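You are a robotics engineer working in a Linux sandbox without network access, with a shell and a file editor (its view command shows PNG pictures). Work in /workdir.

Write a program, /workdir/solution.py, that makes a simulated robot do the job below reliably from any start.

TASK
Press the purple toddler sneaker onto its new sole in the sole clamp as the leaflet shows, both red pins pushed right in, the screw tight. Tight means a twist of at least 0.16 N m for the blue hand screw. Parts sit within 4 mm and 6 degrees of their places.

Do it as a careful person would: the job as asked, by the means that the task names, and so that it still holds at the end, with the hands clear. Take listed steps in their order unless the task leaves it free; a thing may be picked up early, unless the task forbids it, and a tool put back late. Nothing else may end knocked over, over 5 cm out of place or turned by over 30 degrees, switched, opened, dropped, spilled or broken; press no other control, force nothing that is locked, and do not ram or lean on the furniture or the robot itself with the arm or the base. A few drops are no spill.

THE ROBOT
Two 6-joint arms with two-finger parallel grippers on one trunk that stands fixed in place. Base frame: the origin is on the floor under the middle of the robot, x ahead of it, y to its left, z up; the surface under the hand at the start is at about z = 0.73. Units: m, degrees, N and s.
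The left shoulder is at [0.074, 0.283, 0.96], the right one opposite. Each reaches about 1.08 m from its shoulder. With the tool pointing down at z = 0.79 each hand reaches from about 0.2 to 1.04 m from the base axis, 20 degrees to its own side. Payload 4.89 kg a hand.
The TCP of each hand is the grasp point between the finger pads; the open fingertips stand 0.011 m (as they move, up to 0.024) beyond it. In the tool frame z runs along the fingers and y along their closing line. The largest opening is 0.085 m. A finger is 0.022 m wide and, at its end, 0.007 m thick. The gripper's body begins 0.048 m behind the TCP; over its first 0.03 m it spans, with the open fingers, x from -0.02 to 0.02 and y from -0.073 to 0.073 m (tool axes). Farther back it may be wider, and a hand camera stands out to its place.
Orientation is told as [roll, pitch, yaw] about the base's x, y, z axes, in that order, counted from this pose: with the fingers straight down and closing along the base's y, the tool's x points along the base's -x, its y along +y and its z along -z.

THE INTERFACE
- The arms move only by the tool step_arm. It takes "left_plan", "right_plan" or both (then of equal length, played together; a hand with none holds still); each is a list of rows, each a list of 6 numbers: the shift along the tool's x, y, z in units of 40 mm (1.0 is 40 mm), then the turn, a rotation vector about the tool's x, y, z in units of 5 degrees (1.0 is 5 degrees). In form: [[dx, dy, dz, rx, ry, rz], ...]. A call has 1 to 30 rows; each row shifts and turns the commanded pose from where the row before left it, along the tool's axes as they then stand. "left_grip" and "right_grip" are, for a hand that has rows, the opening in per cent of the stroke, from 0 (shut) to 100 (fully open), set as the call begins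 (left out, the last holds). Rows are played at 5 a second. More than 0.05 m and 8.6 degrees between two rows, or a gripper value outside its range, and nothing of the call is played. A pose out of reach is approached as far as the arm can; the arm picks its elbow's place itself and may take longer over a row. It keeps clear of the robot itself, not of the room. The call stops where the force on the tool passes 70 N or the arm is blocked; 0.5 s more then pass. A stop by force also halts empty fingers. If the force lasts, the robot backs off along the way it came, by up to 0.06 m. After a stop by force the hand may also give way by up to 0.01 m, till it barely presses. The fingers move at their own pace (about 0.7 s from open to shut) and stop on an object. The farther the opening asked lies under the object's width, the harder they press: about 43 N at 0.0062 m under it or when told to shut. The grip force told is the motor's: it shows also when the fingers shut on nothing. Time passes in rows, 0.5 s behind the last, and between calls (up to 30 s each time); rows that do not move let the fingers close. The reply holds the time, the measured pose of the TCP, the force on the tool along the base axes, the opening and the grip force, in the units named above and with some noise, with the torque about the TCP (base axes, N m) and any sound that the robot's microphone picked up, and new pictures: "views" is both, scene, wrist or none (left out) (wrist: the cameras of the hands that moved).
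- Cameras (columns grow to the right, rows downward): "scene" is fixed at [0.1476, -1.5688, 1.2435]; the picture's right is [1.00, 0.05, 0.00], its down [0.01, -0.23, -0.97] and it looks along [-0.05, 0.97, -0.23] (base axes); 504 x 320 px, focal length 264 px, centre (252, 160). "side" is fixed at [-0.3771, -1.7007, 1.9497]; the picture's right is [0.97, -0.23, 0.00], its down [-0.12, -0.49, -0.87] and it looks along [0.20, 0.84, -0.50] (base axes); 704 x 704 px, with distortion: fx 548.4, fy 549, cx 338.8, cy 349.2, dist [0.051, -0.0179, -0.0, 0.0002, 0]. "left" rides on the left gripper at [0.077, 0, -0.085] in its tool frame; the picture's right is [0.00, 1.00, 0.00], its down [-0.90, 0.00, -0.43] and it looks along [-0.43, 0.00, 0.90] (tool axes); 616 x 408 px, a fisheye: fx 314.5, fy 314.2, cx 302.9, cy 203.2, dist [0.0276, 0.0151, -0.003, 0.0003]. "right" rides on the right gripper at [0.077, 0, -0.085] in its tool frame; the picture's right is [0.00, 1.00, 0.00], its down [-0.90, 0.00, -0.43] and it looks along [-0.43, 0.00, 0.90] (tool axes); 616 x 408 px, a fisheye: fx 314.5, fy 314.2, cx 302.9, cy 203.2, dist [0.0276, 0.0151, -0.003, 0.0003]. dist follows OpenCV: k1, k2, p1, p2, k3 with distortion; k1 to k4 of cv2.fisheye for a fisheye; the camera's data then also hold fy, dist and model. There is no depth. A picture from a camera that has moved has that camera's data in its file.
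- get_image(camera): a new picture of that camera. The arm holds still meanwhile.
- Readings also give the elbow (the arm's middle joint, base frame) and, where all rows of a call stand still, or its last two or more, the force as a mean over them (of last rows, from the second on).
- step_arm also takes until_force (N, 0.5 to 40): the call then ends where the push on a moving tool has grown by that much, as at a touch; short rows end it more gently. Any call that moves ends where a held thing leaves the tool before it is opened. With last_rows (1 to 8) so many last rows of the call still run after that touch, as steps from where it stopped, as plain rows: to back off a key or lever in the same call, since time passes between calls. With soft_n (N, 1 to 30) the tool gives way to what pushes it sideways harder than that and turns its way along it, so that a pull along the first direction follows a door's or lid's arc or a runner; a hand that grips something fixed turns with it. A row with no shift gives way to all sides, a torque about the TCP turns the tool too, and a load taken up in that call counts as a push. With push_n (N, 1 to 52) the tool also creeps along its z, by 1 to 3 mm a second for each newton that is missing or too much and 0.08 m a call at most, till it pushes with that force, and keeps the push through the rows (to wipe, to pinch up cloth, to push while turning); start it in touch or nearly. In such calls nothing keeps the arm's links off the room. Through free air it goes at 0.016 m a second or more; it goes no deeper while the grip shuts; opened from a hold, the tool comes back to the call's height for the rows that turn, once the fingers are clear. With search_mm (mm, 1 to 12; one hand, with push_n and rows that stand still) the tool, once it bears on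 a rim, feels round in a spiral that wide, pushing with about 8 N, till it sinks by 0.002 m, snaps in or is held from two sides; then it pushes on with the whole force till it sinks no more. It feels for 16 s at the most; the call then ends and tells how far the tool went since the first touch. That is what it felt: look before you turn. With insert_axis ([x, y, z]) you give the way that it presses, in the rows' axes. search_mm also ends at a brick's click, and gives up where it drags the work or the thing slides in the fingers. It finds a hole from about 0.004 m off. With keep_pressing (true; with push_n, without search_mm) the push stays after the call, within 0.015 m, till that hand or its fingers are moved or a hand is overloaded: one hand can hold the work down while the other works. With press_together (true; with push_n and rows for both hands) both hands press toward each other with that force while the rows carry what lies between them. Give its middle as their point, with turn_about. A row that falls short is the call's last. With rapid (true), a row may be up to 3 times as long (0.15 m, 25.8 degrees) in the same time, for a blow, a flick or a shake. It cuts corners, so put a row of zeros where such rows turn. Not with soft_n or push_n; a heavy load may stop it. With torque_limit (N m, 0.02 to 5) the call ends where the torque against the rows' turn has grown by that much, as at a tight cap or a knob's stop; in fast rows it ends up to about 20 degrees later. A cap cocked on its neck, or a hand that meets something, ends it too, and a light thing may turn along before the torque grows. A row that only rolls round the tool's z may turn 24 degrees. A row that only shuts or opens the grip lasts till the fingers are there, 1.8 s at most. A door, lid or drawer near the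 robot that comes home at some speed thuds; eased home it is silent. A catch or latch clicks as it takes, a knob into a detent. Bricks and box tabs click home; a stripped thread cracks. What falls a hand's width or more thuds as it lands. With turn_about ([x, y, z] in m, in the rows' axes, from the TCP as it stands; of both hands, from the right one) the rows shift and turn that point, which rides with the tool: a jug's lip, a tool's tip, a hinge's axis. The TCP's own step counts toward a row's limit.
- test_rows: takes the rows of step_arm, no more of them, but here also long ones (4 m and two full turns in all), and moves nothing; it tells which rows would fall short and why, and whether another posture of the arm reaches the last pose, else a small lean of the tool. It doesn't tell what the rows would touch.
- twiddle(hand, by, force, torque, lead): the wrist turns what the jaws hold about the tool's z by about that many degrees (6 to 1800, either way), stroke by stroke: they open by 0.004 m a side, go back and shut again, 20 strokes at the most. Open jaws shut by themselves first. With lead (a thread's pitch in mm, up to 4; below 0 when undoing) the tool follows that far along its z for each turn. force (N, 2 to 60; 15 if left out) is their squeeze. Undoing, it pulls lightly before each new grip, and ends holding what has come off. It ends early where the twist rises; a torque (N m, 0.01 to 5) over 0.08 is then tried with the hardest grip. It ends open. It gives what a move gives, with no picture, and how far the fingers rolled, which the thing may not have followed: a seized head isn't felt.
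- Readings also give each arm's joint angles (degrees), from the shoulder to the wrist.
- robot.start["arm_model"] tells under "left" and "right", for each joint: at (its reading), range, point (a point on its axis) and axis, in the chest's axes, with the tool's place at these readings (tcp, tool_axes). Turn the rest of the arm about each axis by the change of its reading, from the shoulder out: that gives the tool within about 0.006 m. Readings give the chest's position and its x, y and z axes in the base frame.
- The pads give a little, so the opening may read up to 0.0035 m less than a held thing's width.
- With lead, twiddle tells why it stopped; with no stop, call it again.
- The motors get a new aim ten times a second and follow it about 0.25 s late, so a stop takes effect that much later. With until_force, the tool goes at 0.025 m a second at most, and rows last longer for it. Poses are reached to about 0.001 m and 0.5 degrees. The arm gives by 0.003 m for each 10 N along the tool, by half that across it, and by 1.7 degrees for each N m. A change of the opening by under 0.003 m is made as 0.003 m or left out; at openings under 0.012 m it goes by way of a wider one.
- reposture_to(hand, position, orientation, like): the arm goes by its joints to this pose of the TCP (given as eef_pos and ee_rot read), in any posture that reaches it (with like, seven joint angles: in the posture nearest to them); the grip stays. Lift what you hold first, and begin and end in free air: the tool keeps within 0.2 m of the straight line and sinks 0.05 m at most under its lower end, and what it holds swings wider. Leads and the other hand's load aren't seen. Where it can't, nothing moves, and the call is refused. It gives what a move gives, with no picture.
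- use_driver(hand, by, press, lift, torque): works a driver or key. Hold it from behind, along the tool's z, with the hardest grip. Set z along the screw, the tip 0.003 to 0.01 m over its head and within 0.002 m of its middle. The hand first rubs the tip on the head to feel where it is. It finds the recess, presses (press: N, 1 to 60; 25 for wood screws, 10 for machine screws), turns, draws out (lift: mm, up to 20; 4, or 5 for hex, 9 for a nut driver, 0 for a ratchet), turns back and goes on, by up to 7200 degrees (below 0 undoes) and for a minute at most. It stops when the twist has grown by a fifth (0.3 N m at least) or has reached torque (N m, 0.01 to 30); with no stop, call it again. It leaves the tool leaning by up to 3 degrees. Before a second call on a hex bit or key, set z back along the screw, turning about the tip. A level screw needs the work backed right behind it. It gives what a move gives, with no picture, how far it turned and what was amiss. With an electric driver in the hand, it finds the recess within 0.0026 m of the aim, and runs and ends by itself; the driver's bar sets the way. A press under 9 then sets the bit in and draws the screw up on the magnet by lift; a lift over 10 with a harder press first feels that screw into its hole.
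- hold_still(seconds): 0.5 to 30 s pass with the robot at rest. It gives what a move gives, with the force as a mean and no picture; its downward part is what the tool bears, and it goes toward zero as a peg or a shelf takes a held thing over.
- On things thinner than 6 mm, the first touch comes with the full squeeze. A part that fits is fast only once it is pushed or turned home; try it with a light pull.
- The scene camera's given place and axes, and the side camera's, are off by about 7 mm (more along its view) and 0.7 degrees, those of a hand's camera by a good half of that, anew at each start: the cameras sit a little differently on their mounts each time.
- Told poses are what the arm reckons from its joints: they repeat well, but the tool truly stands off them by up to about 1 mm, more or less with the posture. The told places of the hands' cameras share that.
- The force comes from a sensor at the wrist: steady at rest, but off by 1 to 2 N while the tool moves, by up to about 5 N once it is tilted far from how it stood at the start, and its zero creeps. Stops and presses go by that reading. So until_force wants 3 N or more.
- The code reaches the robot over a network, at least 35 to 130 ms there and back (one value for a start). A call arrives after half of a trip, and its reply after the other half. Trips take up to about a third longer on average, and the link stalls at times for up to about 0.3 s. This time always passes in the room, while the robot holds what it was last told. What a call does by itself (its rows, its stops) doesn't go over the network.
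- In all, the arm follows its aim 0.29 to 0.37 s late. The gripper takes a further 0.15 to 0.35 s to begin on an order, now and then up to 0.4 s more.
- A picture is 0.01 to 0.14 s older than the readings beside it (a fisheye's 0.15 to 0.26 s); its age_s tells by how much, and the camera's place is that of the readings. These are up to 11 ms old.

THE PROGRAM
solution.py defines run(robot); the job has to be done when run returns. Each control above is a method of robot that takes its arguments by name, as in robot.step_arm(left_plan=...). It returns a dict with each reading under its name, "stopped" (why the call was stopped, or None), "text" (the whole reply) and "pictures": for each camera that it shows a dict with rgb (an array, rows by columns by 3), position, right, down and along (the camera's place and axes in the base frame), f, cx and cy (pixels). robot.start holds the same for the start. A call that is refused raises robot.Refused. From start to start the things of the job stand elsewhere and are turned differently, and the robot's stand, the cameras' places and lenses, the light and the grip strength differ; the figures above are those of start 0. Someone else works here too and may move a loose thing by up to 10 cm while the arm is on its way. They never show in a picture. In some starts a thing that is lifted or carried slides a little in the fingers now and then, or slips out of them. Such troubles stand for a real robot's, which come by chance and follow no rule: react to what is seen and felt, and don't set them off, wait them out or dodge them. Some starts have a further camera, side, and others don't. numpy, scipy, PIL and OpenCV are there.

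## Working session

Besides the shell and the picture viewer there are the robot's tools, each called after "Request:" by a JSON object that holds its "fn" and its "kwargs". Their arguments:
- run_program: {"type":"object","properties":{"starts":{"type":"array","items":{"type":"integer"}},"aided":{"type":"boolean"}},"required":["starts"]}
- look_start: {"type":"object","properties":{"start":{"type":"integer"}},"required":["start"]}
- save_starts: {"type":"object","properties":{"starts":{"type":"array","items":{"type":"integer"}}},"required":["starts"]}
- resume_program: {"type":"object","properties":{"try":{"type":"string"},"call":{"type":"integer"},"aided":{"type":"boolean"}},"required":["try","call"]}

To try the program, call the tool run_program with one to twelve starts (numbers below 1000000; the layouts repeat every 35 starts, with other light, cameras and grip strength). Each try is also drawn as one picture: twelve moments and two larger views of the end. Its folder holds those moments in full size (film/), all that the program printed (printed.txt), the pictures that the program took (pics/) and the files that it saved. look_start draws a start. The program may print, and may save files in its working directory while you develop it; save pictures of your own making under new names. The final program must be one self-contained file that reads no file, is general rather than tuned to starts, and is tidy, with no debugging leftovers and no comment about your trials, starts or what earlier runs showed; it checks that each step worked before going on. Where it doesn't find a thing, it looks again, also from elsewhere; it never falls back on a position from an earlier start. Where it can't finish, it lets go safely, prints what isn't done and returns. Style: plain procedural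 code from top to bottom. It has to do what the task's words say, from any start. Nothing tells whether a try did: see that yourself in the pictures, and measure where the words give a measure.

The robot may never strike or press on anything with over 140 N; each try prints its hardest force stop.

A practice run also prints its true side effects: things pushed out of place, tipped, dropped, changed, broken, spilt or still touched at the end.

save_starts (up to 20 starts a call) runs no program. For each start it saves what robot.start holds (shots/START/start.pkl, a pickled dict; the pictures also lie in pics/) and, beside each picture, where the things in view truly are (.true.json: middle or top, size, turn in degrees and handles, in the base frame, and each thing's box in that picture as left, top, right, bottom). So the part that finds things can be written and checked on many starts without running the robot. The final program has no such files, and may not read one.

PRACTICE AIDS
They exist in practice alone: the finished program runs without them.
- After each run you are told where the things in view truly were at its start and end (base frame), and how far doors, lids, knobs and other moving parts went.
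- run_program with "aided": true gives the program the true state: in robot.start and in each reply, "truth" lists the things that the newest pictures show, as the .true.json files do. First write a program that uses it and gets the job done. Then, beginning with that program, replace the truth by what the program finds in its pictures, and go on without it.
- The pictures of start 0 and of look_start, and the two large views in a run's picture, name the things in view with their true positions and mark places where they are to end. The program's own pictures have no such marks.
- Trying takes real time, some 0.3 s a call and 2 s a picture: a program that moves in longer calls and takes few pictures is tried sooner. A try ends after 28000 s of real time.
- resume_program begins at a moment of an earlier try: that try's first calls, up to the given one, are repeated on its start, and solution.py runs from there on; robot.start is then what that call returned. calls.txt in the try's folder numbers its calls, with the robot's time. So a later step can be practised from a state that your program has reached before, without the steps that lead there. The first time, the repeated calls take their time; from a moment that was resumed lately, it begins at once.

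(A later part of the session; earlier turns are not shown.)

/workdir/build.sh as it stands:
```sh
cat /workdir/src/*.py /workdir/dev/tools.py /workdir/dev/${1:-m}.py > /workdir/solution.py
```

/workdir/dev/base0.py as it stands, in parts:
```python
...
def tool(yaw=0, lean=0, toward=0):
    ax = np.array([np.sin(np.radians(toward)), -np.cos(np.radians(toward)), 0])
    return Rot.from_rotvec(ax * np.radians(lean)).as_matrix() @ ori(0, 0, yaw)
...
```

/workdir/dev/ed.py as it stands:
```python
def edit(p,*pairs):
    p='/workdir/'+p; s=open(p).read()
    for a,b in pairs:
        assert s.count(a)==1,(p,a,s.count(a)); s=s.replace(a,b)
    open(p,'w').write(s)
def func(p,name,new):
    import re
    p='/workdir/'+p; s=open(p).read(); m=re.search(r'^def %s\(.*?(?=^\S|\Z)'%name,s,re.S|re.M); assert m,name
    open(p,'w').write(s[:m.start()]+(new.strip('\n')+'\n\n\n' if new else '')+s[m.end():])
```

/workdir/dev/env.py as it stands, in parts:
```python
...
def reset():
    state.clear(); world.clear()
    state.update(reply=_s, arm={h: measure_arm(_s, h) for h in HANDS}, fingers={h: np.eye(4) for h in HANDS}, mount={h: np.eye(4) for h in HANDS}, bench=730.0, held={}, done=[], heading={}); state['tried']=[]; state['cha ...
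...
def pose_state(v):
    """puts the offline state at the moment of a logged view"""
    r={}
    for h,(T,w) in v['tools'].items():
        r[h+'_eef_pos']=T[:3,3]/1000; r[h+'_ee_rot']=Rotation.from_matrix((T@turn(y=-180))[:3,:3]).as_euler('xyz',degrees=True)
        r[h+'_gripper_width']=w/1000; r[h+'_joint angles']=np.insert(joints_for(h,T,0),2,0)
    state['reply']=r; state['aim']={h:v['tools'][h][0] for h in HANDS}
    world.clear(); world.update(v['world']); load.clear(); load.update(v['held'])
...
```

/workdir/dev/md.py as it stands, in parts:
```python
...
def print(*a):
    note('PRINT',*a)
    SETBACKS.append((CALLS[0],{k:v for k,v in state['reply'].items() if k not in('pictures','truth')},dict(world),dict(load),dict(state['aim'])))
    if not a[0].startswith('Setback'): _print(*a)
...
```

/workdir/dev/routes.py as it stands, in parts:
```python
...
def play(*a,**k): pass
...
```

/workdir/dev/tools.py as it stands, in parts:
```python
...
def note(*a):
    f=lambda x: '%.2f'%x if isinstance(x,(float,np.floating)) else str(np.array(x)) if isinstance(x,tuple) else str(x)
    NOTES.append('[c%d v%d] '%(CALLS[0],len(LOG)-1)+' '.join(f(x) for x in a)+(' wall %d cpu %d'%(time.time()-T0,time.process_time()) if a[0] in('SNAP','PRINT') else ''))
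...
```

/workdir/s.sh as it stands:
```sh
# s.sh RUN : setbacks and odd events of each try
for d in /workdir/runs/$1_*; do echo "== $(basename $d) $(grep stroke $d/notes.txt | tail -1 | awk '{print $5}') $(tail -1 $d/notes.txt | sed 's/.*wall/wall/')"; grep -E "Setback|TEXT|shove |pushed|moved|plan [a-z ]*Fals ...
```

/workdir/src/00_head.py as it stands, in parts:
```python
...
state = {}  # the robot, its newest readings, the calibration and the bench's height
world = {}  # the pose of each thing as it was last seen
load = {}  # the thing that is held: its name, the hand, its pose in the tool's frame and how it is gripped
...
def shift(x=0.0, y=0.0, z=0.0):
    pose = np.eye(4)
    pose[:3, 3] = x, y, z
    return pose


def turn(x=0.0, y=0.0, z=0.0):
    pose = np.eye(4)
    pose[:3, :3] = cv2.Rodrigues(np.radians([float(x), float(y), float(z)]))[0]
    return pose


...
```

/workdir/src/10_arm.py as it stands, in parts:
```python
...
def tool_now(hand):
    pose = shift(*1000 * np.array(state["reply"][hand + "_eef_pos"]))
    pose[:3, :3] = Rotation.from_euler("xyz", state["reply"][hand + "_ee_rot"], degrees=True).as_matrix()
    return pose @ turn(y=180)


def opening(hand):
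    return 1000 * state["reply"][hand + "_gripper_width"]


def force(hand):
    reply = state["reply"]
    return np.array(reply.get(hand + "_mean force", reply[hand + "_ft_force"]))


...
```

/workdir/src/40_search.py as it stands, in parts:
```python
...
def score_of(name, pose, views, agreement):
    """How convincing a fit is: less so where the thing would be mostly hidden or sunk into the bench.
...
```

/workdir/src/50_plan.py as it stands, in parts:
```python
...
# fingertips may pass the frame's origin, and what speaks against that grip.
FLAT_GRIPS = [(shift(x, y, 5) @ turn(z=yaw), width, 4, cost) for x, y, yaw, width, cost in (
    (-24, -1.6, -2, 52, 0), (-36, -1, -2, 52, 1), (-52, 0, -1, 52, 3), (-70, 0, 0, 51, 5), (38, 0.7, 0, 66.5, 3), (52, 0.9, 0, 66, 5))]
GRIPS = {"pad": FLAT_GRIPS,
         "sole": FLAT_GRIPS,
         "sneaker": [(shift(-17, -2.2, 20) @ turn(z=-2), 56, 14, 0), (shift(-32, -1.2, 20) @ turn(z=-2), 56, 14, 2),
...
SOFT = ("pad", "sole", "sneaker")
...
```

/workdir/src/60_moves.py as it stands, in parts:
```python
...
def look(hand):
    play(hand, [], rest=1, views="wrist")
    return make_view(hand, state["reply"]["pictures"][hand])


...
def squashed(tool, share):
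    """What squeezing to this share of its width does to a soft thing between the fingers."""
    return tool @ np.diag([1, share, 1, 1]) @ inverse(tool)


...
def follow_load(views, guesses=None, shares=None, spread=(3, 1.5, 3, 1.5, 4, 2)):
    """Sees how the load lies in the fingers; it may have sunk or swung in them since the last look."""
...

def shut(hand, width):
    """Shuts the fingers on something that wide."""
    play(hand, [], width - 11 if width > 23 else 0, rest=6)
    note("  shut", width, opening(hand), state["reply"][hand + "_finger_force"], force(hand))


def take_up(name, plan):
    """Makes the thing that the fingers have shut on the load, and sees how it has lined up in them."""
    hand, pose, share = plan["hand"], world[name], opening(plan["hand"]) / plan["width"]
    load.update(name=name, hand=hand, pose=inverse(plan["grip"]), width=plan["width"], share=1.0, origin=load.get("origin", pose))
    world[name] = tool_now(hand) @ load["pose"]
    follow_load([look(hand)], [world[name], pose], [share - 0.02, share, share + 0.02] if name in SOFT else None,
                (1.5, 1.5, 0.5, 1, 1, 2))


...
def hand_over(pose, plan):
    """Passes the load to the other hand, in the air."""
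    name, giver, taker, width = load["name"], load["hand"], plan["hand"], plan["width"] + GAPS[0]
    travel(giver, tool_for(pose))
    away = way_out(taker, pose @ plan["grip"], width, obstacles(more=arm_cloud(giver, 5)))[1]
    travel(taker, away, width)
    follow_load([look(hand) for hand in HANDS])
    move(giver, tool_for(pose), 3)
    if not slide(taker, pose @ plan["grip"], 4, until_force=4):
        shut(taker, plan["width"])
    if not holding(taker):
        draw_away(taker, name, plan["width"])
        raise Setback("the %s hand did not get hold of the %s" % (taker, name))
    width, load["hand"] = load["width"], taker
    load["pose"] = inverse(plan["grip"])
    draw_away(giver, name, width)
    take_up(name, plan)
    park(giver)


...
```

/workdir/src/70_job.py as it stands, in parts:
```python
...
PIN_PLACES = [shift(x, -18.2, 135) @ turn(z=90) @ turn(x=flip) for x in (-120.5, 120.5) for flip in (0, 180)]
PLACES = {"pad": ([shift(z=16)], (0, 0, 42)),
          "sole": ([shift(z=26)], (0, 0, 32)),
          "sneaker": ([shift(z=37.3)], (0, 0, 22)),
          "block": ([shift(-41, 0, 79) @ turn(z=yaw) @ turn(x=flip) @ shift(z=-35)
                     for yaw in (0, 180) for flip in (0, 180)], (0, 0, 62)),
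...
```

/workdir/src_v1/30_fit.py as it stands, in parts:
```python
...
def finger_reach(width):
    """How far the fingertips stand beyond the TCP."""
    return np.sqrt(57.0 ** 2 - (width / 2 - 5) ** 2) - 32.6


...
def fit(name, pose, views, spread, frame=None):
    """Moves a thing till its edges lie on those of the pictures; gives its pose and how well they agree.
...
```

View /workdir/v/a.png

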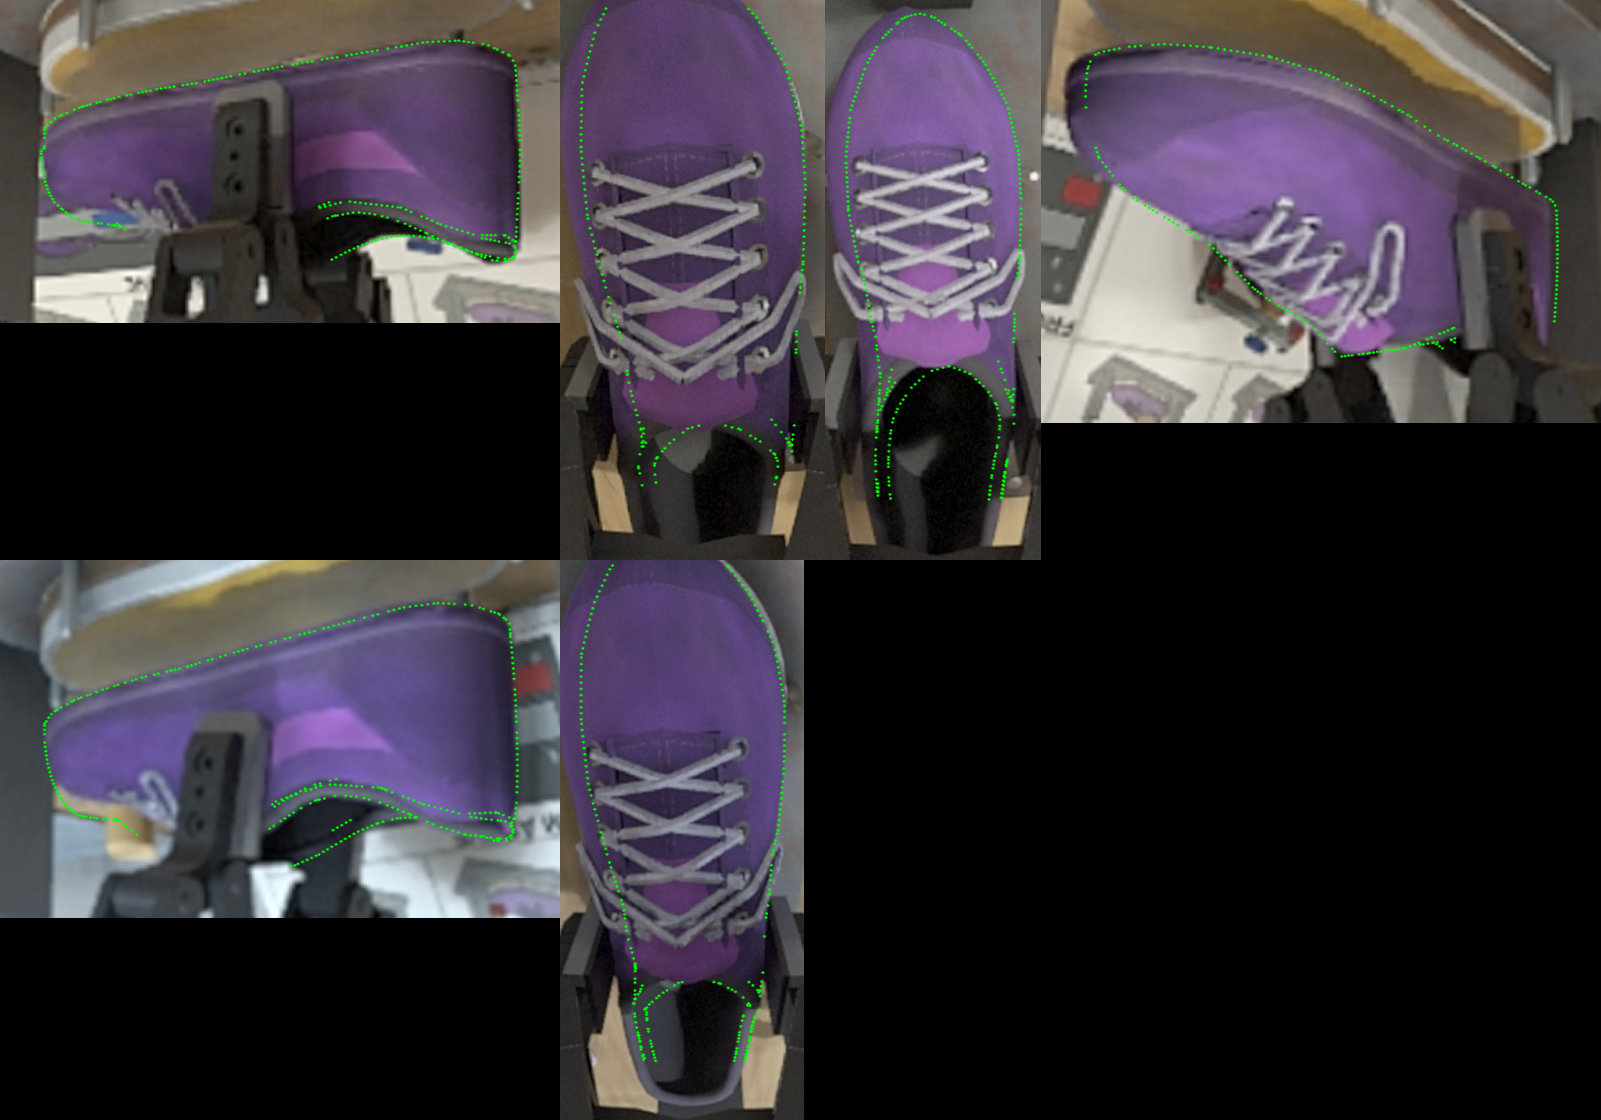

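```bash
cd /workdir && cat > /tmp/a.py <<'E'
exec(open('/workdir/dev/env.py').read())
import re,collections
out=[]
for d in sorted(glob.glob('/workdir/runs/02[5-8]*')):
    try: L,st=pickle.load(open(d+'/log.pkl','rb'))
    except: continue
    N=open(d+'/notes.txt').read().split('\n'); sh=None
    for k,l in enumerate(N):
        m=re.match(r'\[c\d+ v(\d+)\]   shut \S+ \S+ (\S+)',l)
        if m: sh=(int(m.group(1))+1,float(m.group(2)))
        m=re.match(r'\[c\d+ v(\d+)\]   down',l)
        if m and sh:
            i=int(m.group(1)); name=L[i][2]['name']
            if name in SOFT: out.append((d[14:],name,sh[1],st,[L[j] for j in (sh[0]-1,sh[0],i-3,i-2,i-1,i)]))
            sh=None
pickle.dump([o for o in out if o[1]=='sneaker'],open('/workdir/dev/held_sneaker.pkl','wb'))
pickle.dump([o for o in out if o[1]!='sneaker'][::3],open('/workdir/dev/held_flat.pkl','wb'))
E
python /tmp/a.py; cat > dev/held.py <<'E'
exec(open('/workdir/dev/env.py').read())
def cases(f):
    for run,name,F,st,L in pickle.load(open('/workdir/dev/held_%s.pkl'%f,'rb')):
        reset(); state.update(st); V=[]
        for v,w,h,t in L:
            v=dict(v); v['rgb']=cv2.imdecode(v['rgb'],1); v['smooth']=cv2.GaussianBlur(v['rgb'].astype(np.float32),(0,0),0.7); v.update(world=w,held=h,truth=t); V.append(v)
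        yield run,name,F,V
E
cat > /tmp/a.py <<'E'
exec(open('/workdir/dev/held.py').read())
S=np.arange(0.82,1.03,0.03)
print(S)
for run,name,F,V in cases('sneaker'):
    v=V[1]; pose_state(v); tool=tool_now(load['hand']); pads=tool@shift(z=finger_reach(load['width'])-6); r=[]
    for s in S:
        r.append(max(score_of(name,p,[v],a) for g in (world[name],V[0]['world'][name]) for p,a in [fit(name,squashed(tool,s)@g,[v],(1.5,1.5,.5,1,1,2),pads)]))
    print(run[2:],load['width'],'%.0fN %.2f'%(F,opening(load['hand'])/load['width']),'best %.2f'%S[np.argmax(r)],(100*np.array(r)).astype(int))
E
python /tmp/a.py
```

```text
[0.82 0.85 0.88 0.91 0.94 0.97 1.   1.03]
5_start25 56 17N 0.91 best 0.91 [22 23 27 34 27 23 19 18]
5_start26 56 14N 0.87 best 0.91 [27 26 38 42 36 29 29 27]
5_start27 54 6N 0.83 best 0.94 [22 24 23 26 41 32 27 23]
5_start28 56 20N 0.88 best 0.91 [18 18 31 32 25 22 20 15]
5_start30 56 20N 0.91 best 0.94 [18 19 28 31 33 20 21 21]
6_start17 56 6N 0.84 best 1.00 [22 21 22 24 24 26 27 22]
6_start2 56 19N 0.89 best 0.91 [24 26 34 39 36 25 23 22]
6_start32 56 16N 0.91 best 0.91 [25 23 33 40 39 28 24 24]
6_start34 56 22N 0.89 best 0.91 [19 21 32 33 24 21 19 17]
6_start38 56 19N 0.88 best 0.94 [16 16 23 24 27 19 16 17]
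6_start39 56 11N 0.88 best 0.94 [13 14 18 20 23 17 16 18]
6_start42 56 15N 0.92 best 0.94 [15 15 19 21 23 22 15 13]
6_start43 56 12N 0.89 best 0.91 [28 29 37 43 41 26 27 26]
6_start44 56 16N 0.89 best 0.91 [23 26 28 34 21 17 15 15]
6_start45 56 12N 0.90 best 0.91 [29 23 38 43 37 27 28 26]
6_start46 56 19N 0.89 best 0.91 [28 22 37 43 40 25 27 27]
6_start47 56 15N 0.91 best 0.94 [26 23 27 36 37 28 25 26]
7_start48 56 5N 0.84 best 0.97 [20 21 24 25 30 34 27 26]
7_start48 56 7N 0.85 best 0.94 [19 20 21 23 31 31 24 21]
7_start48 56 11N 0.85 best 0.94 [23 23 33 35 38 35 29 26]
7_start49 56 10N 0.85 best 0.91 [20 22 25 27 20 17 19 20]
7_start50 56 19N 0.90 best 0.91 [25 25 31 31 25 22 22 20]
7_start51 54 8N 0.84 best 0.94 [19 23 24 24 36 32 21 19]
7_start53 56 8N 0.86 best 0.94 [19 19 20 25 28 28 24 22]
7_start55 56 21N 0.92 best 0.88 [22 31 34 34 25 26 27 25]
7_start56 56 14N 0.90 best 0.91 [26 22 35 36 26 22 24 22]
8_start2 56 22N 0.91 best 0.88 [27 27 40 30 23 21 18 15]
8_start57 56 18N 0.91 best 0.91 [26 28 38 41 34 28 23 23]
8_start58 56 18N 0.87 best 0.88 [29 38 45 44 28 26 27 22]
8_start59 56 13N 0.92 best 0.91 [31 32 38 48 44 34 27 28]
8_start60 56 19N 0.91 best 0.91 [26 31 41 43 34 24 24 23]
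8_start61 56 10N 0.86 best 0.94 [16 18 20 21 31 29 21 23]
8_start62 56 28N 0.90 best 0.88 [26 35 41 41 31 25 25 22]
8_start63 54 6N 0.83 best 0.94 [20 25 22 31 37 29 23 21]
8_start64 54 9N 0.84 best 0.94 [22 24 20 29 34 28 25 25]
8_start65 56 9N 0.86 best 0.94 [26 28 25 34 38 33 29 20]
8_start66 56 15N 0.91 best 0.91 [20 20 21 37 31 23 16 15]
8_start67 56 29N 0.91 best 0.88 [25 20 39 38 24 23 25 24]
```

```bash
cd /workdir && python - <<'E'
exec(open('dev/ed.py').read())
func('src/60_moves.py','shut','''def shut(hand, name, width):
    """Shuts the fingers on a thing that wide, and farther if it gives. Foam is held steadily only when well squeezed."""
    for squeeze in (16.5,) if name == "pad" else (11, 14.2, 17.4):
        play(hand, [], width - squeeze if width > 23 else 0, rest=6)
        if state["reply"][hand + "_finger_force"] > 13:
            break
    note("  shut", width, opening(hand), state["reply"][hand + "_finger_force"], force(hand))
''')
edit('src/60_moves.py',("    shut(hand, width)\n","    shut(hand, name, width)\n"),('shut(taker, plan["width"])','shut(taker, name, plan["width"])'),
("""    follow_load([look(hand)], [world[name], pose], [share - 0.02, share, share + 0.02] if name in SOFT else None,
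                (1.5, 1.5, 0.5, 1, 1, 2))""","""    shares = {min(1, share + more) for more in np.arange(-0.02, 0.17, 0.02)} if name in SOFT else None
    follow_load([look(hand)], [world[name], pose], shares, (1.5, 1.5, 0.5, 1, 1, 2))"""))
edit('src/50_plan.py',
("""FLAT_GRIPS = [(shift(x, y, 5) @ turn(z=yaw), width, 4, cost) for x, y, yaw, width, cost in (
    (-24, -1.6, -2, 52, 0), (-36, -1, -2, 52, 1), (-52, 0, -1, 52, 3), (-70, 0, 0, 51, 5), (38, 0.7, 0, 66.5, 3), (52, 0.9, 0, 66, 5))]
GRIPS = {"pad": FLAT_GRIPS,
""","""FLAT_GRIPS = [(shift(x, y, 5) @ turn(z=yaw), width, 4, cost) for x, y, yaw, width, cost in (
    (-24, -1.6, -2, 52, 0), (-36, -1, -2, 52, 1), (-52, 0, -1, 52, 3), (-70, 0, 0, 51, 5), (38, 0.7, 0, 66.5, 3), (52, 0.9, 0, 66, 5))]
GRIPS = {"pad": [(frame, width, 2.5, cost) for frame, width, _, cost in FLAT_GRIPS],
"""))
edit('src/70_job.py',('"pad": ([shift(z=16)]','"pad": ([shift(0.7, 0, 16)]'),("shift(-41, 0, 79)","shift(-41.5, 0, 79)"))
E
n(){ sed 's/array//g; s/; the commanded.*//' runs/$1/notes.txt | grep -B$3 -A$4 "$2" | cut -c1-130; }; n 028_start58 'no free way' 7 3; n 028_start60 'sole has shifted' 9 0;  n 028_start2 'sneaker has shifted' 5 0
```

```text
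[c113 v41]   after 0.44 [ 0.1  -0.39  0.08 -0.36  0.03 -0.28] []
[c113 v41] SNAP sneaker wall 769 cpu 95
[c113 v41] plan sneaker True False 12.83 12.00 [ 0.14  0.17 -0.98] [-0.    0.17 -0.98]
[c121 v42] pick sneaker right 0.45 [-0.48  0.1   0.    0.    0.   -0.15] 0.45 []
[c124 v43]   between 0.26 None [-0.72 -0.74  0.52]
[c125 v43]   shut 52 44.10 17.50 [-0.72 -0.62  2.22]
[c126 v44]   load 0.25 0.87 [ 0.22  3.93  1.06  9.11 -0.41  0.21] 44.10
[c127 v44] PRINT Setback: there is no free way for the right hand wall 808 cpu 99
[c144 v47] find sneaker 0.50 [ 715.82 -218.7   731.12    0.      0.      0.59] []
[c144 v47] plan sneaker True False 3.31 12.00 [-0.34  0.01 -0.94] [ 0.01  0.34 -0.94]
[c148 v48] pick sneaker right 0.47 [0.29 0.27 0.   0.   0.   0.04] 0.47 []
[c103 v38]   after 0.49 [ 0.06 -0.24  0.27  0.2  -0.   -1.04] []
[c103 v38] SNAP sole wall 786 cpu 95
[c103 v38] plan sole True False 3.11 12.00 [ 0.17  0.01 -0.98] [-0.01 -0.17 -0.98]
[c109 v39] pick sole left 0.46 [-0.71 -0.32  0.    0.    0.   -0.03] 0.46 []
[c112 v40]   between 0.50 None [-0.52 -0.88 -0.36]
[c113 v40]   shut 52 49.60 24.50 [-1.61 -0.65  0.89]
[c114 v41]   load 0.50 0.97 [ 1.98 -0.03 -1.03 -0.53  0.45  0.11] 49.60
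[c122 v43]   load 0.42 0.97 [ 0.71  0.14 -1.88 -0.65  4.49  0.8 ] 49.30
[c125 v45]   load 0.43 0.97 [ 0.1   0.18 -0.23 -0.15  0.15 -0.06] 49.30
[c125 v45] PRINT Setback: the sole has shifted too far in the fingers wall 878 cpu 106
[c97 v37]   between 0.19 None [-0.51 -1.06  1.78]
[c98 v37]   shut 56 50.80 20.30 [-0.52 -0.93  3.16]
[c99 v38]   load 0.36 0.91 [-0.09 -1.91  0.11 -0.26  0.31  0.53] 50.80
[c106 v40]   load 0.31 0.91 [-1.99 -0.42 -3.56  0.41 17.08  0.18] 50.80
[c109 v42]   load 0.33 0.91 [-0.52 -0.03 -0.67 -0.36  1.23  0.13] 50.80
[c109 v42] PRINT Setback: the sneaker has shifted too far in the fingers wall 798 cpu 97
```

```bash
cd /workdir && sh build.sh m && python -m py_compile solution.py && rm -rf runs/029* runs/030*/pics
```

```text
(no output)
```

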